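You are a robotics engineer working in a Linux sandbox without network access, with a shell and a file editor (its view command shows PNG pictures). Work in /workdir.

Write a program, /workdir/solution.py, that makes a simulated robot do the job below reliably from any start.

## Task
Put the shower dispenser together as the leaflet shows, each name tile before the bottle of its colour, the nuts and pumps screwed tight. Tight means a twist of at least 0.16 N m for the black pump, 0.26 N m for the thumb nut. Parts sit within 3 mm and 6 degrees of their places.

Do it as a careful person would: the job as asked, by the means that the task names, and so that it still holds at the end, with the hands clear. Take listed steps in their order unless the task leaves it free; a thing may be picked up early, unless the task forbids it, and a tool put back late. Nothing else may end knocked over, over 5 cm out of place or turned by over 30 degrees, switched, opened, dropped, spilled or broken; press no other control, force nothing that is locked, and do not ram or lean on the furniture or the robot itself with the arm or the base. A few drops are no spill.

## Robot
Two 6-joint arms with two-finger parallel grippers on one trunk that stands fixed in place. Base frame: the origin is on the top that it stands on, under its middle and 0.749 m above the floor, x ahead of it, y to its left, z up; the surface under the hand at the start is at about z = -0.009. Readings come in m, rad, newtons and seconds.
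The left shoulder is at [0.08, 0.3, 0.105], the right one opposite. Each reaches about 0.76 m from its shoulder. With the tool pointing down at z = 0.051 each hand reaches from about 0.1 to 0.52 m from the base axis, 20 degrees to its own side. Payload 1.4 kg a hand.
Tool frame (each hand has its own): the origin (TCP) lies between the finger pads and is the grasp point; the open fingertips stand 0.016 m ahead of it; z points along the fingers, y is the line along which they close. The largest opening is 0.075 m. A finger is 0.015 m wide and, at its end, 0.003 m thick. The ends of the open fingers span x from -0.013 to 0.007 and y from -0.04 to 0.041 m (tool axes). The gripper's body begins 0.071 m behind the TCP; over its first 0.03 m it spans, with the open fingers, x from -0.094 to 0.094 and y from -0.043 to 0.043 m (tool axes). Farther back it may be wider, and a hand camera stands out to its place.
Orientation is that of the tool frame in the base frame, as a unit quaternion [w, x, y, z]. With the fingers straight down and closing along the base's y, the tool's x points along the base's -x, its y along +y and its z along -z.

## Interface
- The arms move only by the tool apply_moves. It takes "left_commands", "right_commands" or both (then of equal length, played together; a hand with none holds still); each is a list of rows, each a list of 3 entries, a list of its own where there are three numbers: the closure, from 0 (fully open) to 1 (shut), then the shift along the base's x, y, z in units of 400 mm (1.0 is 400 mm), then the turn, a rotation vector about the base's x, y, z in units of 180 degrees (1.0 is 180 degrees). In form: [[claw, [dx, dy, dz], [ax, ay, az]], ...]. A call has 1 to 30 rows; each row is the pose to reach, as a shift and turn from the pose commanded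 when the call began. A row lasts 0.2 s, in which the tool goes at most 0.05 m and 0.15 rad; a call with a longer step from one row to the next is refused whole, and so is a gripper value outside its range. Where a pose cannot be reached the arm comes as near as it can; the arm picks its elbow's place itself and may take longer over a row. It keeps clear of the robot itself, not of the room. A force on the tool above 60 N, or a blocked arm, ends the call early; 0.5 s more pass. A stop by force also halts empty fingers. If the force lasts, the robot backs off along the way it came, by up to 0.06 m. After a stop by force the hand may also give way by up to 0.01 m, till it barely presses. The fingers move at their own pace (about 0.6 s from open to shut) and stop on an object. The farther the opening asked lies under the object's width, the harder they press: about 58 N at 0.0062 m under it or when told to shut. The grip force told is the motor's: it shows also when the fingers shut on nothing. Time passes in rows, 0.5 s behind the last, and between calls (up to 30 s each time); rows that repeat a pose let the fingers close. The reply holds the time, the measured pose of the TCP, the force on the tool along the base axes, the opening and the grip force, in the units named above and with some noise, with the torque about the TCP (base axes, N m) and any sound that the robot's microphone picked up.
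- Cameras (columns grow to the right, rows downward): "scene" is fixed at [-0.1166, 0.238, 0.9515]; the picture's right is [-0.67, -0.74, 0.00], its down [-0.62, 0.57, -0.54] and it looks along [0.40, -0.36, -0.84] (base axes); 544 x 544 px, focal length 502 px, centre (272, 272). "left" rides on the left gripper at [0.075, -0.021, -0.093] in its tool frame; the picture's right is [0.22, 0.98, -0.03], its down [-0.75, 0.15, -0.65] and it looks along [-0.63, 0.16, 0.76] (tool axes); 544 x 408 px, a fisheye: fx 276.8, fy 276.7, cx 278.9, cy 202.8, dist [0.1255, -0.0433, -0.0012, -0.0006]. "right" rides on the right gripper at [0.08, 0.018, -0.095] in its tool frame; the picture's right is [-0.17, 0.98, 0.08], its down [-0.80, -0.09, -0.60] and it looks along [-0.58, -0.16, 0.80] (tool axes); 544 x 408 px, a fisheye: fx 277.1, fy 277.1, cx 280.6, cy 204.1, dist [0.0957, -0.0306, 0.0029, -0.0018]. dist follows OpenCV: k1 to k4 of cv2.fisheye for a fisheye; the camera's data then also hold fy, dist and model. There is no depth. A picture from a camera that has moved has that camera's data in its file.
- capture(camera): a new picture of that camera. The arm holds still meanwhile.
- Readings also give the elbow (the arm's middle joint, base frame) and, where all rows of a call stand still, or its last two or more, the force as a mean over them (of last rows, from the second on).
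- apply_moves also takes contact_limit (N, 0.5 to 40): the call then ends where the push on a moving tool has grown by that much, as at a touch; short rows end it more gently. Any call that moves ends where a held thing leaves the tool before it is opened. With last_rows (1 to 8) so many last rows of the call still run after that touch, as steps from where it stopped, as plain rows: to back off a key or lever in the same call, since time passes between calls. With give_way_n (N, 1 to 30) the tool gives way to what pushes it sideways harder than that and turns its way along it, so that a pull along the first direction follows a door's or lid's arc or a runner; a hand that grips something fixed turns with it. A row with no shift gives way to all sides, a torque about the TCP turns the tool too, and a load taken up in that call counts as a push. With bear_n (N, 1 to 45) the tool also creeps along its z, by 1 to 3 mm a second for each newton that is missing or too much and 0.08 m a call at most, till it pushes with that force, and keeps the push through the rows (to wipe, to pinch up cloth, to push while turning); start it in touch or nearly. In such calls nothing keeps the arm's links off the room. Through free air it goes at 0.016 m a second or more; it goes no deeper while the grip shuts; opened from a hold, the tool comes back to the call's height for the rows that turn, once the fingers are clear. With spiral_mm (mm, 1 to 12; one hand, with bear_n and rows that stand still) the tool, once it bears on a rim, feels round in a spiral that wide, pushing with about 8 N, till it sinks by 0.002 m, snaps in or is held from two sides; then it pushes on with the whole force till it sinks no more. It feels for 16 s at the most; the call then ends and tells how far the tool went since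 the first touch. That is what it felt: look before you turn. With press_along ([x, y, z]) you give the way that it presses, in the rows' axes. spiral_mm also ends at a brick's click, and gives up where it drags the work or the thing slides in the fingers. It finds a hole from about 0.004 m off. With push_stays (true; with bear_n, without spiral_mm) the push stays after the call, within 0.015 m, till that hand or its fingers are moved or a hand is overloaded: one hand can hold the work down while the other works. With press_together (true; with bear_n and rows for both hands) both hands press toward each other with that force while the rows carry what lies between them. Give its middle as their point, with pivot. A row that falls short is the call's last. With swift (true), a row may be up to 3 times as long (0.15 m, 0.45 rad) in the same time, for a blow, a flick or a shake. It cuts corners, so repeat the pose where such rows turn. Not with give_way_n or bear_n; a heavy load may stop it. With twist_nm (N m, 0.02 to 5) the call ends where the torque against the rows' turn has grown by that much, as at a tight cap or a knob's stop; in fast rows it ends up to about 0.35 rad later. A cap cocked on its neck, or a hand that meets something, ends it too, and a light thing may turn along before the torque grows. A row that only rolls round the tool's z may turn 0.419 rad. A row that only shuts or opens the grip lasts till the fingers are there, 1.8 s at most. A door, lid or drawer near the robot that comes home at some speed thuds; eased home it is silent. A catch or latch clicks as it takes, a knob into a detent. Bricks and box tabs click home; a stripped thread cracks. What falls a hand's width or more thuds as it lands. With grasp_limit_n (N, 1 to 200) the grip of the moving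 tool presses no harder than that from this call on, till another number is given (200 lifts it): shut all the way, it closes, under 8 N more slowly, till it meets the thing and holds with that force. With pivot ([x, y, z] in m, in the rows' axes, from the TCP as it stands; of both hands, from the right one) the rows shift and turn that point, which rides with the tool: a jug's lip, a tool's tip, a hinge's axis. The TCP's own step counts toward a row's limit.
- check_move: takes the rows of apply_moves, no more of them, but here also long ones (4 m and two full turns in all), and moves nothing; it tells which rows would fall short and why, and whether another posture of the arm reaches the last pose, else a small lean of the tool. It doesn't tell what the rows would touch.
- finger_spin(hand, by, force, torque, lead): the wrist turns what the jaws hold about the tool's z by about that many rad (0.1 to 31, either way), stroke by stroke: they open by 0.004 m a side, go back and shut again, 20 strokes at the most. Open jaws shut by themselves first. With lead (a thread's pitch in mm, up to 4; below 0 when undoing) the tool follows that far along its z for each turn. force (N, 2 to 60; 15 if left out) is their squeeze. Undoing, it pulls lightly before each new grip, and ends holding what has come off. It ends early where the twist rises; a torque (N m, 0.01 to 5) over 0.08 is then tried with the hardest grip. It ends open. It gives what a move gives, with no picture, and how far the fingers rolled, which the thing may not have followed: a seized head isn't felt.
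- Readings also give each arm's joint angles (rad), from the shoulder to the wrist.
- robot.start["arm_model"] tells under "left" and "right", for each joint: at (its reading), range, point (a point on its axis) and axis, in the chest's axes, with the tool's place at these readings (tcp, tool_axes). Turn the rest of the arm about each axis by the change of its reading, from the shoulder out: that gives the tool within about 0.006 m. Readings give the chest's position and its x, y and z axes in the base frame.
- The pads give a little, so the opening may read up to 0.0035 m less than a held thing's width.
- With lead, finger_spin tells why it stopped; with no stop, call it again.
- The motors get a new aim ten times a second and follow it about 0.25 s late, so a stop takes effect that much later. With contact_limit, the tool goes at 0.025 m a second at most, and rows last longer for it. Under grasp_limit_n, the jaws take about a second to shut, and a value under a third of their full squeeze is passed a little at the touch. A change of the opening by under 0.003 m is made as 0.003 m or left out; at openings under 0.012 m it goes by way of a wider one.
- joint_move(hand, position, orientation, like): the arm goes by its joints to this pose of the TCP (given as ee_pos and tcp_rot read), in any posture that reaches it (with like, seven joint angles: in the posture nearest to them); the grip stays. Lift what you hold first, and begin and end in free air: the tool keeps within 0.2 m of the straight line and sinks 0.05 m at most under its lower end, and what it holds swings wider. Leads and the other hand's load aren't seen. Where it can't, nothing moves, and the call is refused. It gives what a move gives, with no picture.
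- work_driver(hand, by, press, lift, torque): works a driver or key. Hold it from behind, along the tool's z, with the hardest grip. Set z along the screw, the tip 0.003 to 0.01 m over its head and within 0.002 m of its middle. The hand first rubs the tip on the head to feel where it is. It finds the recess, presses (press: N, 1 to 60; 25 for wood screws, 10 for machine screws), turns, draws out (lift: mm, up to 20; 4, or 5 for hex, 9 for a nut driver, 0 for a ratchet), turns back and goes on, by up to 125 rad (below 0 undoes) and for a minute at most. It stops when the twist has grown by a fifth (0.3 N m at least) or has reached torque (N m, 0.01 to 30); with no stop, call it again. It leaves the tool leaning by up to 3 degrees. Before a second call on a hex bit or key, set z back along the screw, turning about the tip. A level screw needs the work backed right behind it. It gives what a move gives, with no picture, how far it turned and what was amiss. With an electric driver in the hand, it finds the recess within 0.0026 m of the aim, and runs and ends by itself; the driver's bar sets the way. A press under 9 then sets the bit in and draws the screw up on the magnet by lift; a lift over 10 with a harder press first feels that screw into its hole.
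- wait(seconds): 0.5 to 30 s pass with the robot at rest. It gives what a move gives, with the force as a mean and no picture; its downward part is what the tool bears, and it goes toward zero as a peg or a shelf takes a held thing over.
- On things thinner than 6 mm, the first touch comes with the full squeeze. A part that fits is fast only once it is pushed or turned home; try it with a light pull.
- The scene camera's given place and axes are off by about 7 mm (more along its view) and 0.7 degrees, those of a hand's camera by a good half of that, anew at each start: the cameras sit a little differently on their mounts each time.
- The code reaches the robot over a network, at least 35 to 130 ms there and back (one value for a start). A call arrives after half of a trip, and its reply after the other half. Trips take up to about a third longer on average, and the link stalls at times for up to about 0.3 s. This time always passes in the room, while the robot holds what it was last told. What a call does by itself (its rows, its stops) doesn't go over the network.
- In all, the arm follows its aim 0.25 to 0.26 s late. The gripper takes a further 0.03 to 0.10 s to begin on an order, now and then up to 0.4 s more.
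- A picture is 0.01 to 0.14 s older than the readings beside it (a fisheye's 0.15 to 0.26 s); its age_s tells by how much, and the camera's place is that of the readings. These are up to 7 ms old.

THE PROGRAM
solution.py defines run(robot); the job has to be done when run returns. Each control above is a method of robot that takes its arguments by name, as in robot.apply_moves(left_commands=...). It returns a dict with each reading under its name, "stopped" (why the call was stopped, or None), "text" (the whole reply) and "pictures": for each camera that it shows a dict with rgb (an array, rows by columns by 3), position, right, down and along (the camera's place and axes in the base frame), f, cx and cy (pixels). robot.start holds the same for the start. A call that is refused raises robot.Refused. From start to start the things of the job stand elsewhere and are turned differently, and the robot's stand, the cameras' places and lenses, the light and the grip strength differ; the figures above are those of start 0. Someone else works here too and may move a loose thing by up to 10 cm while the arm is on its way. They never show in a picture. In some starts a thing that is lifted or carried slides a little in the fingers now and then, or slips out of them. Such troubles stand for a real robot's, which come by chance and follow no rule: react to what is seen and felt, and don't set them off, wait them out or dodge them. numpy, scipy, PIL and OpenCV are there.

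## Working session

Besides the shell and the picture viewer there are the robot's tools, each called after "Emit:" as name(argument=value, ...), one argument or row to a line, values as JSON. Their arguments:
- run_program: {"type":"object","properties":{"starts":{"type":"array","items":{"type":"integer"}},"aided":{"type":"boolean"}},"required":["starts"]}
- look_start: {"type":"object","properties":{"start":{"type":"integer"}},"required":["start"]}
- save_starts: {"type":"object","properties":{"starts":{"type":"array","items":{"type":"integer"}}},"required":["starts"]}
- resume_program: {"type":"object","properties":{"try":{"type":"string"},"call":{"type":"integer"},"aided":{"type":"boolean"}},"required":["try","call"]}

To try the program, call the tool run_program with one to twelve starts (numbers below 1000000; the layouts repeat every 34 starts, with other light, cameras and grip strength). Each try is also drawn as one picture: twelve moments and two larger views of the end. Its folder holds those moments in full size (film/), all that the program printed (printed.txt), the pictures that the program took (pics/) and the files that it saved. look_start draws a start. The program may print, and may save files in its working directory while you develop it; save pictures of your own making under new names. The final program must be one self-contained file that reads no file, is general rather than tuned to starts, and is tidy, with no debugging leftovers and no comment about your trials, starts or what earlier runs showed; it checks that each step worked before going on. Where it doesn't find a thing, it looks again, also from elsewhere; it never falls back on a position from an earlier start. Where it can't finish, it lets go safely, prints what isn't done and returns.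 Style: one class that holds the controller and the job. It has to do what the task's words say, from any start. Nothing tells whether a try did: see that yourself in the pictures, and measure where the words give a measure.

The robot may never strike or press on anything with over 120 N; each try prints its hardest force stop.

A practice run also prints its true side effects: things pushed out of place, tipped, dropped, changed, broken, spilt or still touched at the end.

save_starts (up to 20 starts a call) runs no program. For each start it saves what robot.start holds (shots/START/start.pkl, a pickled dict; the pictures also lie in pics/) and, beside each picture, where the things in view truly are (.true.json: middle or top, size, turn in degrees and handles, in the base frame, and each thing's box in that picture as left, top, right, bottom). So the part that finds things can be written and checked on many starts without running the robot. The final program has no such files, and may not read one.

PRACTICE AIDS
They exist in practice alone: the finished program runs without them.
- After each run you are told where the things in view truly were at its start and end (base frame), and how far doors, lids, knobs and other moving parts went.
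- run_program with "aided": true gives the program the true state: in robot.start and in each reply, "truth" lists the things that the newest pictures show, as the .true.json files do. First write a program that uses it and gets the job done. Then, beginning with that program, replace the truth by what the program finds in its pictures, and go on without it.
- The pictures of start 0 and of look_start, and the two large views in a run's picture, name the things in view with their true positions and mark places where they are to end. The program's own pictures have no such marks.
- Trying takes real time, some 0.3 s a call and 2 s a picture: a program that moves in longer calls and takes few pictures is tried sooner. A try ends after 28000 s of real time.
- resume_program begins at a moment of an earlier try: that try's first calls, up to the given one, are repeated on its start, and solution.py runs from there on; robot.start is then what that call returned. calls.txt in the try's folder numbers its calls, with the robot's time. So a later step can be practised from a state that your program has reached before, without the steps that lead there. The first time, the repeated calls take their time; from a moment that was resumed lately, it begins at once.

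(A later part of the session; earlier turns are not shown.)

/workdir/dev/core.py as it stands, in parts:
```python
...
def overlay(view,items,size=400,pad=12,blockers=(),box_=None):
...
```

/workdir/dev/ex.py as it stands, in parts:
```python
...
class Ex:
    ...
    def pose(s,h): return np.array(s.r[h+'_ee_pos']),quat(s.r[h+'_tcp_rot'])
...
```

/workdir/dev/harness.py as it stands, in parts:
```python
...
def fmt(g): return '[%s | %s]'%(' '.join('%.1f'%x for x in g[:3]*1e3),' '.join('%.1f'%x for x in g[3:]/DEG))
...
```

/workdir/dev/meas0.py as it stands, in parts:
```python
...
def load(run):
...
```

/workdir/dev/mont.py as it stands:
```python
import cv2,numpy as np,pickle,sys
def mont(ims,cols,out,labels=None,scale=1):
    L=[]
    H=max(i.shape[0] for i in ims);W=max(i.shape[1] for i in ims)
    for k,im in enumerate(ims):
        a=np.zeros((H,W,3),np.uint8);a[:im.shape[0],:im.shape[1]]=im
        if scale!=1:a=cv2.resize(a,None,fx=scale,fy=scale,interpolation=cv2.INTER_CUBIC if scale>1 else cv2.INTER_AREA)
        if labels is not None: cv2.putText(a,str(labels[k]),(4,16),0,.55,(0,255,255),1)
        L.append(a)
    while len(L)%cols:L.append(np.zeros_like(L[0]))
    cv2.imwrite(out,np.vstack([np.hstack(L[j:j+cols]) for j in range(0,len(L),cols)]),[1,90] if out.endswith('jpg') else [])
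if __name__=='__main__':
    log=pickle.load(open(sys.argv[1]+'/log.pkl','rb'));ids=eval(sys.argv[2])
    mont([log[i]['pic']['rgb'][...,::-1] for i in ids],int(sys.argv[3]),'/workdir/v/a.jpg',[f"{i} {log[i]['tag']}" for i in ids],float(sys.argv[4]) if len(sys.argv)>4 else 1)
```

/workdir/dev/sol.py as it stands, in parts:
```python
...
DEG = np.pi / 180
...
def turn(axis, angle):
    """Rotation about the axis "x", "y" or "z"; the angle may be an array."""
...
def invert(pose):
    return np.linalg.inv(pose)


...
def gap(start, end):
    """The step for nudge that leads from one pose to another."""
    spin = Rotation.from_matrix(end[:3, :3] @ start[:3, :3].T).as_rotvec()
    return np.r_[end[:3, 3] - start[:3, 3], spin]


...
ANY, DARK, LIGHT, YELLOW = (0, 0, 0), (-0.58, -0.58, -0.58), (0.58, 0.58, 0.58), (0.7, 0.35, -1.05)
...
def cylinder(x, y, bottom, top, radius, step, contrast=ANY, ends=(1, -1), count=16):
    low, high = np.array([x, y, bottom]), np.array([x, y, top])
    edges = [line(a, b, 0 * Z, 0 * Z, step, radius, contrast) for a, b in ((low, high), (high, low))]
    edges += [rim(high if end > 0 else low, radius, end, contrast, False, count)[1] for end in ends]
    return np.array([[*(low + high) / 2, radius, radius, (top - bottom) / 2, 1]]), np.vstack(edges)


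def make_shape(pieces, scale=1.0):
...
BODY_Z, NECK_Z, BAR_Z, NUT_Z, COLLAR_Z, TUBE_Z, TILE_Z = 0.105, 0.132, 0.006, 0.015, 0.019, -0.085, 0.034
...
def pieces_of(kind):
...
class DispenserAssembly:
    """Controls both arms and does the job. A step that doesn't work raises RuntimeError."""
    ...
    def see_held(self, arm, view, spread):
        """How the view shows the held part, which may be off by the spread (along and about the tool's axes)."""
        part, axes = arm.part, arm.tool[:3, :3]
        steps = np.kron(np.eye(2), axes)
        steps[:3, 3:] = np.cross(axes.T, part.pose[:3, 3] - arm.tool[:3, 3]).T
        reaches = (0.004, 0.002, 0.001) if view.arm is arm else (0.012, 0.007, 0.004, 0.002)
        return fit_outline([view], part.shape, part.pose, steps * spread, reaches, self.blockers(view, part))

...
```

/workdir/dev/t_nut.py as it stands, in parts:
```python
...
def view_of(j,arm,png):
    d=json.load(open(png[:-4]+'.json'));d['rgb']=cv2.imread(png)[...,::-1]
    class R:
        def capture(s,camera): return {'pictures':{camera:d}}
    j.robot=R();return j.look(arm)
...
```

```bash
cd /workdir && cat src/65_planning.py src/70_handling.py dev/harness.py dev/exp.py solution.py lg.sh dev/ed.py m.py z.py build.py
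```

```text
    # ------------------------------------------------------------ planning

    def width_of(self, part):
        return GRIPS[part.kind].width * self.scale

    def access(self, arm, part, tools, rise):
        """What it costs to take or leave the part with the tool in these poses; infinite where it can't be done."""
        back, things = GRIPS[part.kind].back, self.besides(part)
        stages = [tools @ shift(z=-back * n / 2) for n in range(3)] + [shift(z=rise * n / 2) @ tools for n in (1, 2)]
        cost, near = np.full(tools.shape[:-2], np.inf), self.room(arm, joint_angles(arm.base, tools)) > 0
        near &= np.abs(tools[..., 2, 1]) < 0.5
        q = joint_angles(arm.base, np.array([stage[near] for stage in stages]))
        room = self.room(arm, q).min(0)
        value = np.where(room > 0.01, 0.05 / room + 8 * tools[near][:, 2, 1] ** 2, np.inf)
        for angles in q:
            left = np.isfinite(value)
            free = self.clearances(arm, angles[left], things, self.width_of(part) + 0.012)
            tightest = np.maximum(free[:, :-1].min(1), 1e-4)
            value[left] += np.where(free.min(1) > 0.0005, 0.003 / tightest, np.inf)
        cost[near] = value
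        return cost

    def plan_stroke(self, part):
        """The grip from which a seated part can be turned farthest, and how far that is."""
        grips, liking = grips_of(part, self.scale)
        costs = np.array([self.access(arm, part, part.pose @ grips, 0) for arm in self.arms])
        onward = np.array([np.roll(costs, n, -1) for n in range(costs.shape[-1] // 2 + 1)])
        angles = np.linspace(0, np.pi, len(onward))
        costs = np.maximum.accumulate(onward) + liking + 8 / (angles[:, None, None, None] + 1e-9)
        steps, arm, *grip = np.unravel_index(costs.argmin(), costs.shape)
        return Record(cost=costs.min(), part=part, arm=self.arms[arm], grip=grips[tuple(grip)], angle=angles[steps])

    def free_spots(self, part):
        """Poses on the bare table in which the part may be put down for a while."""
        x, y, yaw = self.random.uniform((0.1, -0.5, 0), (0.5, 0.5, 2 * np.pi), (600, 3)).T
        rests = rests_of(part.kind, self.scale)
        poses = shift(x, y * np.abs(2 * y)) @ turn("z", yaw) @ rests[-1 if part.kind in ("bar", "tile") else 0]
        if part.kind == "pump":
            poses = poses @ turn("z", -np.arctan2(part.pose[2, 1], part.pose[2, 0]))
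        points = apply(poses, part.shape.edges[::7, :3])
        balls = np.dstack([points, np.full(points.shape[:2], 0.02)])
        inside = np.abs(apply(invert(self.table.pose), poses[:, :3, 3])[:, :2]) < np.array(TABLE_SIZE) / 2 - 0.1
        return poses[np.all([clearance(balls, thing) > 0 for thing in self.besides(part)], 0) & inside.all(1)][:90]

    def plan(self, part, seat):
        """The best next move for a part: to its seat, or to a spot from which it can be taken better."""
        grips, liking = grips_of(part, self.scale)
        take, leave = (np.array([self.access(arm, part, pose @ grips, rise) for arm in self.arms])
                       for pose, rise in ((part.pose, 0.025), (seat, GRIPS[part.kind].rise * self.scale)))
        leave = np.broadcast_to(leave.min(-1, keepdims=True), leave.shape)[None]
        places = [None]
        if (take + liking + leave).min() > 6 and np.isfinite(take + liking).any():
            spots = self.free_spots(part)
            visit = np.stack([self.access(arm, part, spots[:, None, None] @ grips, 0.025) for arm in self.arms], 1)
            places.extend(spots)
            for _ in range(2):
                onward = (visit + liking + leave.min(0)).min((1, 2, 3), keepdims=True)
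                leave = np.r_[leave[:1], visit + onward + 2]
        costs = take + liking + leave
        place, arm, *grip = np.unravel_index(costs.argmin(), costs.shape)
        return Record(cost=costs.min(), part=part, arm=self.arms[arm], grip=grips[tuple(grip)], spot=places[place])
    # ------------------------------------------------------------ handling

    def take(self, move, force=200):
        """Grip the part after a close look at it."""
        arm, part, back = move.arm, move.part, shift(z=-GRIPS[move.part.kind].back)
        self.open_to(arm, self.width_of(part) + 0.013)
        self.travel(arm, joint_angles(arm.base, part.pose @ move.grip @ back))
        view = self.look(arm)
        if part.seat is not None:
            self.set_stand(self.see_stand(view))
        elif self.refit([view], part, (0.008, 0.004, 0.002)) < 0.7 * STOCK[part.kind][1]:
            raise RuntimeError("the %s is not where it was" % part.kind)
        goal = part.pose @ move.grip
        self.settle(arm, goal @ back, 0.003)
        self.glide(arm, goal)
        self.settle(arm, goal)
        slack = gap(invert(move.grip), invert(arm.tool) @ part.pose) * [1, 0, 1, 0, 1, 0]
        self.open_to(arm, 0, force)
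        arm.part, arm.grasp = part, invert(nudge(invert(move.grip), slack))
        self.check_grip(arm)

    def check_grip(self, arm):
        if not -0.005 < arm.opening - self.width_of(arm.part) < 0.003:
            raise RuntimeError("the %s is not in the fingers as it should be" % arm.part.kind)

    def let_go(self, arm):
        part, arm.part = arm.part, None
        self.open_to(arm, self.width_of(part) + 0.012)
        self.glide(arm, arm.tool @ shift(z=-GRIPS[part.kind].back))

    def see_held(self, arm, view, spread):
        """How the view shows the held part, which may be off by the spread (along and about the tool's axes)."""
        part, axes = arm.part, arm.tool[:3, :3]
        steps = np.kron(np.eye(2), axes)
        steps[:3, 3:] = np.cross(axes.T, part.pose[:3, 3] - arm.tool[:3, 3]).T
        reaches = (0.004, 0.002, 0.001) if view.arm is arm else (0.012, 0.007, 0.004, 0.002)
        return fit_outline([view], part.shape, part.pose, steps * spread, reaches, self.blockers(view, part))

    def blockers(self, view, thing):
        return self.besides(thing) + [hand_of(self.other(view.arm))]

    def see_stand(self, view, mark=None):
        """The stand's pose as the view shows it; shifted so that the mark, a part seated in it, fits best."""
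        level = shift(*self.stand.pose[:2, 3]) @ turn("z", yaw_of(self.stand.pose))
        fit = fit_outline([view], self.stand.shape, level, flat(0.002, 0.01, 0.001, 0.002),
                          (0.006, 0.003, 0.002, 0.001), self.blockers(view, self.stand))
        if mark:
            return fit_outline([view], mark.shape, fit.pose @ mark.seat, flat(0.001, 0, 0), (0.003, 0.002, 0.001),
                               self.blockers(view, mark)).pose @ invert(mark.seat)
        return fit.pose

    def set_stand(self, pose):
        self.stand.pose = pose
        for thing in self.things:
            if thing.seat is not None:
                thing.pose = pose @ thing.seat

    def watch(self, arm):
        """Bring the other hand's camera to where it sees the held part and its seat from the side."""
        _, across, ahead, place = arm.tool[:3].T
        _, other, q = self.viewpoint(self.other(arm), place - 0.085 * Z, 0.22,
                                     lambda ways: -4 * np.abs(ways @ across) - ways @ ahead, [hand_of(arm)])
        if q is not None:
            self.travel(other, q)

    def height_over(self, arm, seat):
        """How high the held part is over its seat, after a look at both. A pump takes both cameras."""
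        part, mark = arm.part, None
        self.check_grip(arm)
        if part.kind == "pump":
            mark = min(self.all_of("bottle"), key=lambda bottle: abs(bottle.seat[0, 3] - seat[0, 3]))
        view = self.look(arm)
        part.pose = self.see_held(arm, view, [0.001, 0.0005, 0.001, 0.01, 0.002 if mark else 0.02, 0.01]).pose
        self.set_stand(self.see_stand(view, mark))
        if mark:
            view = self.look(self.other(arm))
            view.pose = self.stand.pose @ invert(self.see_stand(view, mark)) @ view.pose
            step = gap(part.pose, self.see_held(arm, view, [0.002, 0.001, 0.002, 0.002, 0.06, 0.002]).pose)
            part.pose = nudge(part.pose, step * [0, 0, 0, 1, 1, 1])
            self.set_stand(shift(*-step[:3]) @ self.stand.pose)
        arm.grasp = invert(part.pose) @ arm.tool
        return (invert(self.stand.pose @ seat) @ part.pose)[2, 3]

    def bring(self, arm, seat):
        """Carry the part over its seat; gives the seat, turned to suit the grip."""
        part, spec = arm.part, GRIPS[arm.part.kind]
        seats, rise = seat @ turn("z", np.array(spec.turns) * DEG - spec.turns[0] * DEG), spec.rise * self.scale
        seat = seats[self.access(arm, part, self.stand.pose @ seats @ arm.grasp, rise).argmin()]
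        self.travel(arm, joint_angles(arm.base, self.stand.pose @ seat @ shift(z=rise) @ arm.grasp))
        return seat

    def hover(self, arm, seat, height, tolerance):
        """Hold the part where a dip by this height brings it to the seat."""
        goal, tip = self.stand.pose @ seat @ arm.grasp, apply(invert(arm.grasp), arm.part.shape.low * Z)[0]
        q = joint_angles(arm.base, goal)
        q[1] += height / jacobian(arm.base, q, goal[:3, 3])[2, 1]
        self.settle(arm, tool_pose(arm.base, q), tolerance, tip, GRIPS[arm.part.kind].lever)

    def enter(self, arm, seat, mouth):
        """Get the part past the mouth at this height over its seat: aim by sight, dip, and try again if it sticks."""
        height = self.height_over(arm, seat)
        for attempt in range(12):
            aim = seat @ shift(*self.random.normal(size=2) * min(attempt, 6) * 0.00015, mouth)
            for clear, tolerance in ((0.005, 0.001), (0.003, 0.0005)):
                self.hover(arm, aim, clear, tolerance)
                height = self.height_over(arm, seat)
            self.dip(arm, height - mouth + 0.008)
            height = self.height_over(arm, seat)
            if height < mouth - 0.003:
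                return
            self.dip(arm, height - mouth - 0.005)
        raise RuntimeError("the %s does not go in" % arm.part.kind)
from core import *
import traceback
class Rec:
    """robot proxy: counts calls, logs them to log.txt, keeps truth"""
    def __init__(s,r,n=0): s.r=r;s.start=r.start;s.Refused=r.Refused;s.n=n;s.T={};s.f=open('log.txt','a',buffering=1);s.note(r.start);s.clock=0
    def note(s,o):
        for t in o.get('truth') or []:
            for k in list(s.T):
                if k[0]==t['name'] and (t['name'] not in('black pump','thumb nut') or length(np.array(k[1])-t['centre'])<.02): del s.T[k]
        for t in o.get('truth') or []: s.T[t['name'],tuple(t['centre'])]=t
        if 'truth' in o: s.now=o['truth']
    def log(s,*a): print(*a,file=s.f)
    def __getattr__(s,k):
        def f(**kw):
            s.n+=1;o=getattr(s.r,k)(**kw);s.note(o);s.clock=o.get('clock',s.clock)
            x=[l for l in o.get('text','').split('\n') if l and not l.startswith(('left_','right_','clock','chest','left joints','right joints'))]
            x=[l for l in x if k!='capture' and not (l.startswith('Ran ') and len(l)<22)]
            if x: s.log('   #%d'%s.n,k,' | '.join(x)[:400])
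            return o
        return f
def fmt(g): return '[%s | %s]'%(' '.join('%.1f'%x for x in g[:3]*1e3),' '.join('%.1f'%x for x in g[3:]/DEG))
class Job(DispenserAssembly):
    def log(s,*a): s.robot.log('%d t%.0f'%(s.robot.n,s.robot.clock),*a)
    def save(s,tag):
        r=s.robot;s.robot=None;s.reply={k:v for k,v in s.reply.items() if k!='pictures'}
        pickle.dump((s,r.n,r.T),open('ck_%d_%s.pkl'%(r.n,tag),'wb'));s.robot=r;s.log('CHECKPOINT',tag)
    def shot(s,view,things,tag):
        im=gam(cv2.resize(np.ascontiguousarray(view.rgb[...,::-1]),None,fx=1.5,fy=1.5,interpolation=cv2.INTER_CUBIC))
        for th in things:
            t=outline(view,th.shape,th.pose,s.besides(th))
            for p,a in zip(t.pixels,agreement(t)): cv2.circle(im,tuple(np.round((1.5*p+.25)*4).astype(int)),4,(0,int(255*a),int(255*(1-a))),-1,cv2.LINE_AA,2)
        cv2.imwrite('o_%04d_%s.jpg'%(s.robot.n,tag),im)
    def refit(s,views,thing,*a,**k):
        p=thing.pose;r=super().refit(views,thing,*a,**k)
        if len(views)==1: s.log('refit',thing.kind,'%.2f'%r,fmt(gap(p,thing.pose)));s.shot(views[0],[thing],'refit')
        return r
    def see_held(s,arm,view,*a):
        r=super().see_held(arm,view,*a);T=invert(arm.tool);s.log('held %.2f'%r.share,fmt(gap(T@arm.part.pose,T@r.pose)))
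        if view.arm is not arm: p=arm.part.pose;arm.part.pose=r.pose;s.shot(view,[t for t in s.things if t is s.stand or t.seat is not None or t is arm.part],'side');arm.part.pose=p
        return r
    def see_stand(s,view,*a):
        p=s.stand.pose;r=super().see_stand(view,*a);s.log('stand 0',fmt(gap(p,r)),'z %.1f'%(r[2,3]*1e3))
        if not s.other(view.arm).part: s.set_stand(r);s.shot(view,[t for t in s.things if t is s.stand or t.seat is not None or t is view.arm.part],'stand');s.set_stand(p)
        return r
    def settle(s,arm,goal,tolerance=.001,point=0*Z,*a):
        n=s.robot.n;P=shift(*point);g=gap(goal@P,arm.tool@P);super().settle(arm,goal,tolerance,point,*a);s.log('settle',s.robot.n-n,fmt(g),'->',fmt(gap(goal@P,arm.tool@P)))
    def height_over(s,arm,seat):
        r=super().height_over(arm,seat);s.log('OVER',fmt(gap(seat,invert(s.stand.pose)@arm.part.pose)),s.reply[arm.name+'_contact_force'],s.truth(KEY[arm.part.kind]) if s.robot.T else '');return r
    def take(s,m,*a):
        s.log('TAKE',m.part.kind,m.arm.name,'cost %.1f lean %.0f'%(m.cost,np.arcsin(m.grip[2,0])/DEG),m.part.pose[:3,3],'angle %.0f'%(m.angle/DEG) if hasattr(m,'angle') else 'spot' if m.spot is not None else '');super().take(m,*a);s.log('width %.1f of %.1f'%(m.arm.opening*1e3,s.width_of(m.part)*1e3))
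    def truth(s,*names):
        """true poses in the true stand's frame (mm), from a scene picture + both hand cameras' last truth"""
        T=list(s.robot.T.values());st=[t for t in T if 'stand' in t['name']][0];S=invert(shift(*st['centre'][:2],st['foot_top_z'][0])@turn('z',st['yaw']*DEG))
        return '; '.join('%s %s foot %.0f yaw %.0f tilt %.0f'%(t['name'],(apply(S,np.array([t['centre']]))[0]*1e3).round(),1e3*(t['foot_top_z'][0]-st['foot_top_z'][0]),t['yaw']-st['yaw'],t['tilt']) for t in s.robot.now if any(n in t['name'] for n in names) and length(apply(S,np.array([t['centre']]))[0,:2]*[1,2])<.2)+' || stand %s %s'%(st['centre'],st['yaw'])
def begin(robot,ck=None):
    if ck is None: return Job(Rec(robot))
    j,n,T=pickle.load(open(glob.glob('/workdir/runs/'+ck)[0],'rb'));j.robot=Rec(robot,n);j.robot.T=T
    for t in j.things:
        if t.kind in GRIPS: t.shape=make_thing(t.kind,None,j.scale).shape
    return j
from harness import *
def do_bar(j):
    bar=j.all_of('bar')[0];seat=j.scaled(0,ROW_Y,POST_Z+.004);m=j.plan(bar,j.stand.pose@seat);a=m.arm
    j.take(m);j.glide(a,shift(z=.025)@a.tool);seat=j.bring(a,seat);j.enter(a,seat,.022*j.scale)
    j.glide(a,j.stand.pose@seat@shift(z=-.003)@a.grasp,.004);h=j.height_over(a,seat);assert h<.003
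    j.let_go(a);bar.seat=j.scaled(0,ROW_Y,POST_Z);j.see_stand(j.look(a));j.log(j.truth('bar','bottle'));j.log('=====')
def wrench(j,a):
    w=np.r_[j.reply[a.name+'_contact_force'],j.reply[a.name+'_ft_torque']];return '%s roll %.2f'%(w,(jacobian(a.base,a.q,a.tool[:3,3]).T@w)[5])
def put_nut(j,nut,x):
    seat=j.scaled(x,ROW_Y,POST_Z+BAR_Z);m=j.plan(nut,j.stand.pose@seat);a=m.arm
    j.take(m);j.glide(a,shift(z=.025)@a.tool);seat=j.bring(a,seat)
    j.height_over(a,seat);j.hover(a,seat@shift(z=.01),.004,.001);j.height_over(a,seat)
    ray=unit(((invert(j.stand.pose@seat)@a.tool@a.camera)[:2,3]))
    for k in(0,-1,1,-2,2,0,-1.5,1.5,-3,3):
        j.hover(a,seat@shift(*(ray*k*.001+j.random.normal(size=2)*.0003),.01),.003,.0005);j.dip(a,.012);h=j.height_over(a,seat)
        if h<.0083: break
        j.dip(a,h-.016)
    assert h<.0083
    j.let_go(a);nut.seat=seat@shift(z=h);j.see_stand(j.look(a));j.log('=====',j.truth('nut'))
def arc(j,a,S,G,b,e,step=7,**o):
    aims=joint_angles(a.base,S@turn('z',np.linspace(b,e,int(abs(e-b)/step)+2)[1:]*DEG)@G)
    lead=.8*DEAD_BAND*np.tanh(np.diff([joint_angles(a.base,S@turn('z',b*DEG)@G),*aims],axis=0)/(abs(e-b)*DEG/len(aims))/.03)
    j.send(a,aims+lead,**o)
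def put_pump(j,p,x,spiral=False):
    seat=j.scaled(x,ROW_Y,.13);m=j.plan(p,j.stand.pose@seat);a=m.arm
    j.take(m);j.glide(a,shift(z=.025)@a.tool);seat=j.bring(a,seat);j.watch(a);j.enter(a,seat,.097*j.scale)
    j.glide(a,j.stand.pose@seat@shift(z=.018)@a.grasp);j.height_over(a,seat)
    j.enter(a,seat,.01*j.scale)
    for i in range(2): j.dip(a,.008);h=j.height_over(a,seat)
    j.let_go(a);p.seat=seat@shift(z=h);j.set_stand(j.see_stand(j.look(a)));j.log('=====',j.truth('black pump'));j.save('pumpon')
import sys
sys.path.insert(0,'/workdir/dev')
from exp import *
def run(robot):
    j=begin(robot,'011_start1/ck_199*');np.set_printoptions(precision=2);do_bar(j)
    put_pump(j,j.all_of('pump')[0],PITCH)
grep -v ' held \| stand 0\|joints allow' /workdir/runs/$1*/log.txt | sed 's/|| stand.*//' | cut -c1-${2:-170}
def sub(f,a,b):
    f='/workdir/src/'+f+'.py' if '/' not in f else f
    s=open(f).read();assert s.count(a)==1,(f,a,s.count(a));open(f,'w').write(s.replace(a,b))
def meth(f,name,new):
    """replace a method or function by new text"""
    import re
    f='/workdir/src/'+f+'.py' if '/' not in f else f
    s=open(f).read();m=re.search(r'^( *)def %s\('%name,s,re.M);assert m,name
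    e=re.search(r'^ {0,%d}\S'%len(m.group(1)),s[m.end():].split('\n',1)[1],re.M)
    end=len(s) if not e else s.index('\n',m.end())+1+e.start()
    old=s[m.start():end];tail=old[len(old.rstrip('\n')):]
    open(f,'w').write(s[:m.start()]+(new.strip('\n')+tail if new else '')+s[end:])
import sys,glob,cv2
sys.path.insert(0,'/workdir/dev');from mont import mont
F=[f for a in sys.argv[3:] for f in sorted(glob.glob('/workdir/runs/'+a))]
mont([cv2.imread(f) for f in F],int(sys.argv[1]),'/workdir/v/a.jpg',[f.split('start')[1][:-4] for f in F],float(sys.argv[2]))
"""z.py cols zoom x0 y0 x1 y1 'RUN/glob'... -> v/a.jpg (crops)"""
import sys,glob,cv2
sys.path.insert(0,'/workdir/dev');from mont import mont
k=float(sys.argv[2]);x0,y0,x1,y1=map(int,sys.argv[3:7])
F=[f for a in sys.argv[7:] for f in sorted(glob.glob('/workdir/runs/'+a))]
mont([cv2.resize(cv2.imread(f)[y0:y1,x0:x1],None,fx=k,fy=k,interpolation=cv2.INTER_CUBIC) for f in F],int(sys.argv[1]),'/workdir/v/a.jpg',[f.split('start')[1][:-4] for f in F],1)
"""python build.py -> dev/sol.py (the final program); `python build.py final` also copies it to solution.py"""
import glob,sys,re
parts=[open(f).read().strip('\n') for f in sorted(glob.glob('/workdir/src/*.py'))]
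s=''
for p in parts: s+=('' if not s else '\n\n' if p.startswith('    ') else '\n\n\n')+p
s+='\n';compile(s,'sol','exec')
open('/workdir/dev/sol.py','w').write(s)
if 'final' in sys.argv: open('/workdir/solution.py','w').write(s)
print(s.count('\n'),'lines; long:',[i+1 for i,l in enumerate(s.split('\n')) if len(l)>120])
```

```bash
cd /workdir && ls runs/023_start1/ | head -80 | tr '\n' ' '; python m.py 2 0.9 '023_start1/o_0236*' '023_start1/o_0248*' '023_start1/o_0340*' '023_start1/o_0247*'; grep -n -A60 'TAKE pump' runs/023_start1/log.txt | sed 's/|| stand.*//' | cut -c1-150 | head -70
```

```text
calls.txt film film.png log.txt o_0202_refit.jpg o_0209_stand.jpg o_0213_stand.jpg o_0215_stand.jpg o_0217_stand.jpg o_0219_stand.jpg o_0222_stand.jpg o_0226_refit.jpg o_0235_stand.jpg o_0236_side.jpg o_0241_stand.jpg o_0242_side.jpg o_0247_stand.jpg o_0248_side.jpg o_0250_stand.jpg o_0251_side.jpg o_0255_stand.jpg o_0256_side.jpg o_0260_stand.jpg o_0261_side.jpg o_0263_stand.jpg o_0264_side.jpg o_0269_stand.jpg o_0270_side.jpg o_0273_stand.jpg o_0274_side.jpg o_0276_stand.jpg o_0277_side.jpg o_0281_stand.jpg o_0282_side.jpg o_0287_stand.jpg o_0288_side.jpg o_0290_stand.jpg o_0291_side.jpg o_0298_stand.jpg o_0299_side.jpg o_0309_stand.jpg o_0310_side.jpg o_0312_stand.jpg o_0313_side.jpg o_0317_stand.jpg o_0318_side.jpg o_0324_stand.jpg o_0325_side.jpg o_0327_stand.jpg o_0328_side.jpg o_0333_stand.jpg o_0334_side.jpg o_0339_stand.jpg o_0340_side.jpg o_0342_stand.jpg o_0343_side.jpg o_0345_stand.jpg o_0346_side.jpg o_0347_stand.jpg o_0348_side.jpg pics printed.txt solution.py 26:222 t425 TAKE pump right cost 2.0 lean -84 [ 0.35 -0.47  0.02] 
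27-226 t434 refit pump 0.68 [0.6 0.5 -0.7 | 0.0 -0.0 0.2]
28-227 t435 settle 1 [-4.0 4.9 2.3 | 0.6 0.3 -0.2] -> [-0.2 1.7 1.5 | -0.3 -0.6 -0.0]
29-230 t440 settle 2 [-2.4 2.3 3.4 | 0.1 0.2 -0.0] -> [0.2 0.4 1.7 | -0.3 -0.4 -0.1]
30-231 t441 width 30.6 of 31.3
31-235 t454 held 0.34 [-1.0 -0.9 -1.2 | -0.0 -0.0 -1.2]
32-235 t454 stand 0 [0.0 0.0 0.8 | -0.0 0.0 0.0] z 0.0
33-236 t454 stand 0 [-1.0 -1.0 0.0 | 0.0 0.0 0.0] z 0.0
34-236 t454 held 0.49 [-0.5 -0.2 2.7 | -0.0 -0.9 -0.0]
35-236 t454 OVER [0.4 2.8 104.7 | 1.1 -1.5 0.6] [0.4, 0.2, -0.5] black pump [ 72.  11. 217.] foot 150 yaw -11 tilt 2 
36-240 t459 settle 4 [4.4 -2.5 1.7 | -2.6 -0.6 0.5] -> [0.1 -0.1 -2.8 | -0.6 0.9 0.3]
37-241 t459 held 0.33 [0.3 -0.1 -0.1 | -0.2 -0.0 -0.4]
38-241 t459 stand 0 [0.0 0.0 0.2 | 0.0 0.0 0.0] z 0.0
39-242 t459 stand 0 [1.8 -0.5 0.0 | 0.0 0.0 0.0] z 0.0
40-242 t459 held 0.54 [-0.3 -0.3 -0.6 | -0.0 0.3 -0.0]
41-242 t459 OVER [1.7 0.3 100.2 | -0.8 -0.1 0.6] [0.0, 0.7, 0.4] black pump [ 73.   8. 212.] foot 145 yaw -12 tilt 3 
42-246 t464 settle 4 [-0.9 -1.4 -0.8 | -0.6 1.0 0.6] -> [0.0 0.4 0.4 | -0.3 0.7 0.5]
43-247 t464 held 0.33 [0.0 -0.1 0.1 | -0.2 -0.0 -0.2]
44-247 t464 stand 0 [0.0 0.0 0.4 | 0.0 0.0 0.0] z 0.0
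45-248 t464 stand 0 [1.2 -0.6 0.0 | 0.0 0.0 0.0] z 0.0
46-248 t464 held 0.53 [-0.5 -0.6 -0.2 | -0.0 -0.1 -0.0]
47-248 t464 OVER [1.0 0.8 101.5 | -0.4 0.2 0.8] [-1.0, 0.2, 0.0] black pump [ 72.   9. 214.] foot 146 yaw -12 tilt 3 
48-250 t466 held 0.30 [0.0 -0.1 -0.3 | -0.1 0.0 -0.2]
49-250 t466 stand 0 [0.0 0.0 0.5 | 0.0 0.0 0.0] z 0.0
50-251 t466 stand 0 [2.1 0.4 0.0 | 0.0 0.0 0.0] z 0.0
51-251 t466 held 0.56 [-0.5 -0.7 -0.7 | 0.0 -0.1 -0.0]
52-251 t466 OVER [-3.5 1.5 96.1 | -0.4 -0.7 0.8] [-0.6, -0.9, 1.0] black pump [ 65.  10. 208.] foot 141 yaw -12 tilt 3 
53-254 t471 settle 2 [1.5 1.9 -0.7 | -0.5 0.3 0.8] -> [0.1 0.4 -0.7 | -0.2 0.6 0.7]
54-255 t471 held 0.33 [-0.1 0.1 0.3 | -0.2 -0.0 0.1]
55-255 t471 stand 0 [0.0 0.0 0.6 | 0.0 0.0 0.0] z 0.0
56-256 t471 stand 0 [1.2 -1.6 0.0 | 0.0 0.0 0.0] z 0.0
57-256 t471 held 0.52 [-0.8 -0.5 -0.1 | -0.0 0.3 -0.0]
58-256 t471 OVER [1.6 0.5 102.7 | -0.7 0.9 1.0] [0.8, 0.9, -0.1] black pump [ 70.   8. 215.] foot 147 yaw -12 tilt 4 
59-259 t474 settle 3 [-0.2 -0.1 1.7 | 0.3 0.8 1.0] -> [0.1 -0.1 1.2 | 0.2 0.8 0.9]
60-260 t474 held 0.32 [0.1 -0.2 -0.0 | -0.2 -0.0 0.0]
61-260 t474 stand 0 [0.0 0.0 0.8 | 0.0 0.0 0.0] z 0.0
62-261 t474 stand 0 [1.2 -2.0 0.0 | 0.0 0.0 0.0] z 0.0
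63-261 t474 held 0.52 [-0.7 -0.6 -0.3 | 0.0 0.1 -0.0]
64-261 t474 OVER [2.1 0.8 102.0 | -0.8 0.7 1.1] [-0.8, 0.5, -0.4] black pump [ 70.   8. 214.] foot 146 yaw -12 tilt 4 
65-263 t477 held 0.30 [0.1 0.0 -0.1 | -0.1 -0.0 -0.0]
66-263 t477 stand 0 [0.0 0.0 0.7 | 0.0 0.0 0.0] z 0.0
67-264 t477 stand 0 [1.9 -0.8 0.0 | 0.0 0.0 0.0] z 0.0
68-264 t477 held 0.55 [-0.9 0.0 -0.8 | -0.0 -0.5 -0.0]
69-264 t477 OVER [-3.6 1.7 96.0 | -0.5 -0.0 1.1] [-0.9, -1.1, 1.7] black pump [ 64.  10. 208.] foot 141 yaw -12 tilt 3 
70-268 t482 settle 3 [1.7 3.1 -0.1 | 0.3 0.3 0.9] -> [-0.1 0.3 0.0 | 0.3 0.6 1.0]
71-269 t482 held 0.33 [-0.2 0.1 0.3 | -0.1 -0.0 0.1]
72-269 t482 stand 0 [0.0 0.0 1.0 | 0.0 0.0 0.0] z 0.0
73-270 t482 stand 0 [0.7 -2.8 0.0 | 0.0 0.0 0.0] z 0.0
74-270 t482 held 0.53 [-1.1 -0.4 0.0 | 0.0 0.2 -0.0]
75-270 t482 OVER [2.7 0.7 103.3 | -0.6 1.4 1.1] [-0.2, -1.3, -0.4] black pump [ 70.   8. 215.] foot 147 yaw -12 tilt 4 
76-272 t485 settle 2 [-0.0 -0.0 2.2 | 0.8 0.7 1.1] -> [-0.0 -0.2 0.8 | 0.5 0.8 1.0]
77-273 t485 held 0.32 [-0.0 0.0 -0.3 | -0.1 -0.0 -0.0]
78-273 t485 stand 0 [0.0 0.0 1.0 | 0.0 0.0 0.0] z 0.0
79-274 t485 stand 0 [0.9 -2.9 0.0 | 0.0 0.0 0.0] z 0.0
80-274 t485 held 0.51 [-0.9 -0.0 0.2 | -0.0 -0.0 -0.0]
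81-274 t485 OVER [2.4 0.8 101.7 | -0.7 1.0 1.1] [-0.4, -0.6, -0.3] black pump [ 70.   8. 214.] foot 146 yaw -12 tilt 4 
82-276 t487 held 0.31 [-0.1 0.1 0.4 | -0.1 -0.0 0.2]
83-276 t487 stand 0 [0.0 0.0 0.9 | 0.0 0.0 0.0] z 0.0
84-277 t487 stand 0 [2.3 -1.3 0.0 | 0.0 0.0 0.0] z 0.0
85-277 t487 held 0.55 [-0.9 0.0 -1.4 | -0.0 -0.3 -0.0]
86-277 t487 OVER [-2.9 1.4 96.2 | -0.5 0.5 1.0] [-0.7, -2.3, 1.7] black pump [ 64.  10. 208.] foot 141 yaw -12 tilt 3 
```

View /workdir/v/a.jpg

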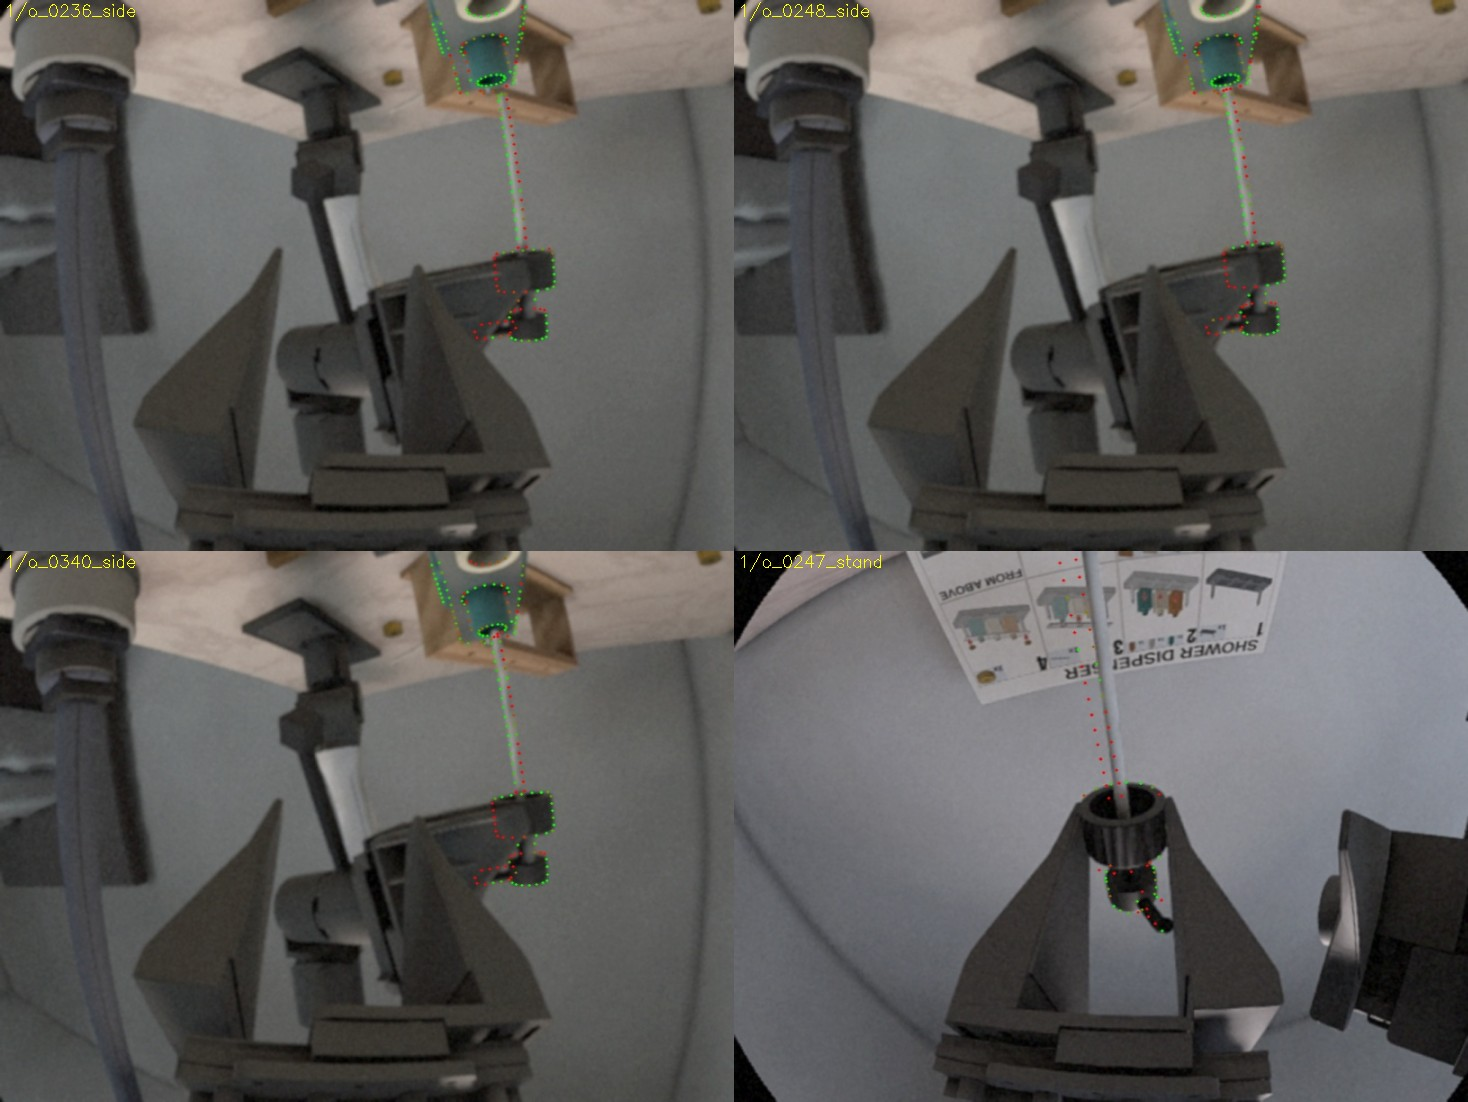

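```bash
cd /workdir && cat dev/t_nut.py dev/core.py dev/t_plan.py; ls runs/023_start1/pics | head -30 | tr '\n' ' '; ls runs/022_start1/pics | tr '\n' ' '; grep -n -A30 'TAKE pump' runs/022_start1/log.txt | sed 's/|| stand.*//' | cut -c1-150 | head -24
```

```text
from harness import *
def view_of(j,arm,png):
    d=json.load(open(png[:-4]+'.json'));d['rgb']=cv2.imread(png)[...,::-1]
    class R:
        def capture(s,camera): return {'pictures':{camera:d}}
    j.robot=R();return j.look(arm)
if __name__=='__main__':
  for ck,pic in(('258','300'),('264','306'),('233','275')):
    j,n,T=pickle.load(open(glob.glob('../runs/016_start1/ck_%s*'%ck)[0],'rb'));a=j.arms[1];v=view_of(j,a,'../runs/016_start1/pics/%s_right.png'%pic);p=a.part.pose
    ray=unit(v.pose[:3,3]-p[:3,3]);print('elev',np.arcsin(ray[2])/DEG)
    for h,rb,r in((.003,.008,.013),(.003,.007,.013),(.003,.009,.013),(.004,.008,.013),(.002,.008,.013),(.003,.008,.0133)):
        sh=make_shape([cylinder(0,0,h,NUT_Z,r,.003,YELLOW,count=32),cylinder(0,0,0,h,rb,.005,YELLOW,(-1,),24),rim(NUT_Z*Z,.003,count=12)],j.scale)
        f=fit_outline([v],sh,nudge(p,np.r_[.003*ray,0,0,0]),flat(.005,0,.005,.02),(.003,.002,.001,.001,.001));print(h,rb,r,'%.2f'%f.share,f.count,fmt(gap(p,f.pose)),'along %.1f'%(gap(p,f.pose)[:3]@ray*1e3))
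import os
os.environ.setdefault('OPENBLAS_NUM_THREADS','1')
import glob,pickle,sys,time,json
sys.path.insert(0,'/workdir/dev')
from sol import *
import sol
from mont import mont
cv2.setNumThreads(1)
np.set_printoptions(precision=3,suppress=True,linewidth=170)
def gam(im,g=.7): return (255*(im/255.)**g).astype(np.uint8)
def overlay(view,items,size=400,pad=12,blockers=(),box_=None):
    tr=[outline(view,s,p,blockers) for s,p in items]
    P=np.vstack([t.pixels for t in tr]+[np.zeros((0,2))])
    if box_ is not None: lo,hi=np.array(box_[0],float),np.array(box_[1],float)
    elif len(P)<2: lo,hi=np.zeros(2),np.array([544.,408])
    else: lo,hi=P.min(0)-pad,P.max(0)+pad
    k=size/max(hi-lo);c=(lo+hi)/2
    M=np.array([[k,0,size/2-k*c[0]],[0,k,size/2-k*c[1]]])
    im=gam(cv2.warpAffine(np.ascontiguousarray(view.rgb[...,::-1]),M,(size,size),flags=cv2.INTER_CUBIC))
    for t in tr:
        for p,a in zip(t.pixels,agreement(t)): cv2.circle(im,tuple(np.round((k*p+M[:,2])*4).astype(int)),5,(0,int(255*a),int(255*(1-a))),-1,cv2.LINE_AA,2)
    return im
KEY={'stand':'stand','pump holder':'pump holder','tile holder':'tile holder','bar':'locking','bottle':'bottle','tile':'name tile','pump':'black pump','nut':'nut'}
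def report(j,T,V=None):
    o=[]
    for k in STOCK:
        TT=[t for t in T if KEY[k] in t['name']];s=k+':'
        for th in j.all_of(k):
            if not TT: s+=' ?';continue
            t=min(TT,key=lambda t:length(centre_of(th)[:2]-t['centre'][:2]));s+=' %.0f'%(1e3*length(centre_of(th)[:2]-t['centre'][:2]))
            if V: s+='(%.2f)'%j.refit(V,th)
            if k in('bottle','tile') and not j.missing(k) and ('teal','cream','orange')[sum(x.redness<th.redness for x in j.all_of(k))] not in t['name']: s+='COLOUR!'
        o.append(s+' MISSING'*j.missing(k))
    return ' '.join(o)
from core import *
sys.path.insert(0,'..');import lay
class R: pass
def world(n):
    r=R();r.start=pickle.load(open(f'/workdir/shots/{n}/start.pkl','rb'));j=DispenserAssembly(r);T=lay.things(n)
    for a in j.arms: a.q=PARKED.copy();a.tool=tool_pose(a.base,a.q)
    st=[t for t in T if 'stand' in t['name']][0];s=j.scale=st['size'][0]/.3;P=lambda t,z=0:shift(*t['centre'][:2],z)@turn('z',t['yaw']*DEG)
    j.stand=make_thing('stand',P(st),s);j.table=make_thing('table',P(st)@shift(0,.035));j.things=robot_fixtures(j.arms)+[j.stand,make_thing('walls',j.table.pose)]
    L=[t for t in T if 'leaflet' in t['name']]
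    if L: j.things.append(make_thing('leaflet',P(L[0],.007)@shift(0,-L[0]['size'][1]/2)@turn('x',LEAFLET_SLOPE),L[0]['size'][0]/.42))
    for k in('pump holder','tile holder','bar','bottle','tile','nut','pump'):
        for t in T:
            if KEY[k] not in t['name']: continue
            p=P(t,{'bar':.012*s,'tile':.006*s}.get(k,0))
            if k=='pump holder' and t['tilt']: p=p@shift(-.05*s)@rests_of(k,s)[1]
            th=make_thing(k,p,s)
            if k=='pump':
                for i in range(50):
                    th.pose=p@turn('z',j.random.uniform(0,6.3))@shift(-.02)@rests_of(k,s)[0]@turn('z',j.random.uniform(-2,2))
                    b=np.c_[apply(th.pose,th.shape.edges[:,:3]),th.shape.edges[:,12]][None]
                    if min(clearance(b,o)[0] for o in j.things)>0: break
            j.things.append(th)
    return j
if __name__=='__main__':
  for n in map(int,sys.argv[1:]):
    j=world(n);o='%2d'%n;t0=time.time()
    for k,seats in(('bottle',[(x,ROW_Y,FLOOR_Z) for x in PLACES]),('bar',[(0,ROW_Y,POST_Z+.005)]),('nut',[(x,ROW_Y,.126) for x in(-POST_X,POST_X)]),('pump',[(x,ROW_Y,.132) for x in PLACES]),('tile',[(x,SLOT_Y,.018) for x in PLACES])):
        o+=' |'+k[:3]
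        for part,seat in zip(j.all_of(k),seats):
            S=j.stand.pose@j.scaled(*seat);m=j.plan(part,S);o+=' %s%.0f%s/%.0f'%(m.arm.name[0],m.cost,'*'*(m.spot is not None),np.arcsin(m.grip[2,0])/DEG);part.pose=S@turn('z',-np.pi/2*(k=='pump'))
    print(o,'%.0fs'%(time.time()-t0))
237_left.json 237_left.png 240_left.json 240_left.png 247_left.json 247_left.png 252_left.json 252_left.png 254_left.json 254_left.png 256_left.json 256_left.png 258_left.json 258_left.png 261_left.json 261_left.png 265_right.json 265_right.png 275_right.json 275_right.png 276_left.json 276_left.png 281_right.json 281_right.png 282_left.json 282_left.png 288_right.json 288_right.png 289_left.json 289_left.png 237_left.json 237_left.png 241_left.json 241_left.png 250_left.json 250_left.png 254_left.json 254_left.png 261_left.json 261_left.png 263_left.json 263_left.png 265_left.json 265_left.png 267_left.json 267_left.png 270_left.json 270_left.png 276_right.json 276_right.png 286_right.json 286_right.png 289_right.json 289_right.png 296_right.json 296_right.png 298_right.json 298_right.png 305_right.json 305_right.png 315_right.json 315_right.png 317_right.json 317_right.png 321_right.json 321_right.png 327_right.json 327_right.png 329_right.json 329_right.png 333_right.json 333_right.png 334_right.json 334_right.png 336_right.json 336_right.png 342_right.json 342_right.png 345_right.json 345_right.png 347_right.json 347_right.png 355_right.json 355_right.png 358_right.json 358_right.png 360_right.json 360_right.png 367_right.json 367_right.png 371_right.json 371_right.png 373_right.json 373_right.png 377_right.json 377_right.png 381_right.json 381_right.png 383_right.json 383_right.png 388_right.json 388_right.png 391_right.json 391_right.png 393_right.json 393_right.png 399_right.json 399_right.png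 405_right.json 405_right.png 407_right.json 407_right.png 411_right.json 411_right.png 417_right.json 417_right.png 419_right.json 419_right.png 423_right.json 423_right.png 431_right.json 431_right.png 433_right.json 433_right.png 435_right.json 435_right.png 453_right.json 453_right.png 455_right.json 455_right.png 457_right.json 457_right.png 459_right.json 459_right.png 462_right.json 462_right.png 28:230 t453 TAKE pump right cost 2.0 lean -84 [ 0.35 -0.47  0.02] 
29-235 t468 refit pump 0.75 [1.8 -1.2 -4.0 | 0.6 -3.6 1.2]
30-237 t470 settle 2 [-1.1 5.7 0.8 | -0.0 3.7 -1.3] -> [0.9 -1.4 0.3 | -0.3 0.4 -0.2]
31-241 t475 settle 3 [-0.6 2.3 3.4 | -0.2 0.4 -0.0] -> [0.1 0.8 1.0 | -0.6 0.5 -0.1]
32-242 t477 width 30.8 of 31.3
33-244 t485 CHECKPOINT pump
34-245 t485 held 0.39 [-0.1 0.7 2.2 | -0.2 -1.3 0.9]
35-245 t485 stand 0.00 [0.0 0.0 -0.1 | 0.0 0.2 0.0] z 0.0
36-245 t485 OVER [-0.4 2.3 104.0 | 0.9 0.1 0.6] [0.9, 0.1, 1.2] black pump [ 75.   7. 216.] foot 148 yaw -12 tilt 4 
37-247 t487 settle 2 [3.9 0.8 2.9 | -1.0 -0.6 0.6] -> [0.6 0.8 -1.3 | -0.1 0.5 0.2]
38-248 t487 held 0.43 [-0.2 0.1 0.3 | -0.1 0.1 0.2]
39-248 t487 stand 0.00 [0.0 0.0 0.0 | 0.0 0.0 0.0] z 0.0
40-248 t487 OVER [0.9 1.1 99.9 | -0.4 1.1 0.3] [1.0, 2.3, 0.6] black pump [ 76.   5. 212.] foot 144 yaw -12 tilt 5 
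41-253 t493 settle 5 [0.6 1.0 0.9 | 0.5 0.5 0.3] -> [0.2 0.2 0.6 | 0.0 0.6 0.9]
42-254 t493 held 0.43 [-0.1 -0.0 0.1 | -0.0 0.1 0.0]
43-254 t493 stand 0.00 [0.0 0.0 0.0 | 0.0 0.0 0.0] z 0.0
44-254 t493 OVER [1.0 1.0 99.8 | -0.6 0.6 0.9] [-0.5, -0.5, -0.2] black pump [ 76.   4. 212.] foot 144 yaw -12 tilt 5 
45-256 t495 held 0.46 [-0.0 -0.0 -0.0 | -0.0 0.1 0.0]
46-256 t495 stand 0.00 [0.0 0.0 0.0 | 0.0 0.0 0.0] z 0.0
47-256 t495 OVER [-5.3 2.6 96.9 | -0.8 0.5 0.8] [-0.5, 0.2, 2.7] black pump [ 69.   5. 209.] foot 141 yaw -12 tilt 5 
48-262 t502 settle 5 [2.4 6.1 -0.1 | 0.3 0.8 0.8] -> [0.3 0.4 0.6 | -0.2 1.0 0.8]
49-263 t502 held 0.44 [0.0 -0.0 -0.0 | -0.0 0.0 0.0]
50-263 t502 stand 0.00 [0.0 0.0 0.0 | 0.0 0.0 0.0] z 0.0
51-263 t502 OVER [1.3 1.0 101.7 | -0.8 0.8 0.8] [0.9, -1.2, -2.4] black pump [ 76.   4. 213.] foot 144 yaw -12 tilt 5 
```

```bash
cd /workdir/dev && cat > t_tube.py <<'E'
from t_nut import *
import sol
j,n,T=pickle.load(open(glob.glob('../runs/022_start1/ck_244*')[0],'rb'));a=j.arms[1];p0=a.part.pose.copy()
print(np.round(invert(a.grasp),3))
ims=[]
for pic in('022_start1/pics/286','023_start1/pics/275','023_start1/pics/288'):
    v=view_of(j,a,'../runs/%s_right.png'%pic)
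    for r in(.002,.0022,.0025):
      pcs=pieces_of('pump');pcs[3]=cylinder(0,0,TUBE_Z,0,r,.004,ANY,(-1,),6);a.part.shape=make_shape(pcs,j.scale)
      o=[]
      for t in(-8,-4,0,4,8):
        a.part.pose=a.tool@turn('y',t*DEG)@invert(a.tool)@p0
        f=DispenserAssembly.see_held(j,a,v,[.002,.0004,.002,.002,.06,.003]);o.append(f)
      f=max(o,key=lambda f:f.share);I=invert(a.tool);print(pic,r,' '.join('%.2f'%g.share for g in o),fmt(gap(I@p0,I@f.pose)))
      if r==.0022: ims.append(overlay(v,[(a.part.shape,f.pose)],600))
mont(ims,3,'../v/a.jpg',['']*3,1)
E
python t_tube.py
```

```text
[[ 0.091  0.066 -0.994  0.009]
 [ 0.588 -0.809 -0.    -0.   ]
 [-0.804 -0.584 -0.112  0.009]
 [ 0.     0.     0.     1.   ]]
022_start1/pics/286 0.002 0.44 0.49 0.49 0.50 0.37 [0.4 0.4 1.4 | -0.0 -0.7 0.4]
022_start1/pics/286 0.0022 0.54 0.55 0.54 0.57 0.34 [0.2 0.4 1.8 | -0.1 -1.0 0.4]
022_start1/pics/286 0.0025 0.55 0.57 0.57 0.57 0.34 [-0.2 0.3 2.8 | -0.0 -2.4 0.2]
023_start1/pics/275 0.002 0.53 0.53 0.53 0.37 0.40 [-0.5 0.7 1.9 | -0.0 -7.3 0.2]
023_start1/pics/275 0.0022 0.61 0.62 0.60 0.36 0.38 [-0.7 0.7 2.2 | -0.0 -7.6 0.2]
023_start1/pics/275 0.0025 0.61 0.60 0.60 0.37 0.36 [-1.1 0.6 2.9 | -0.0 -8.5 0.1]
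023_start1/pics/288 0.002 0.55 0.53 0.54 0.34 0.38 [-0.5 0.7 1.7 | -0.0 -7.5 0.1]
023_start1/pics/288 0.0022 0.61 0.60 0.60 0.34 0.39 [-0.7 0.6 2.1 | -0.0 -7.9 0.1]
023_start1/pics/288 0.0025 0.60 0.59 0.58 0.36 0.36 [-1.2 0.5 2.9 | -0.0 -8.6 0.1]
```

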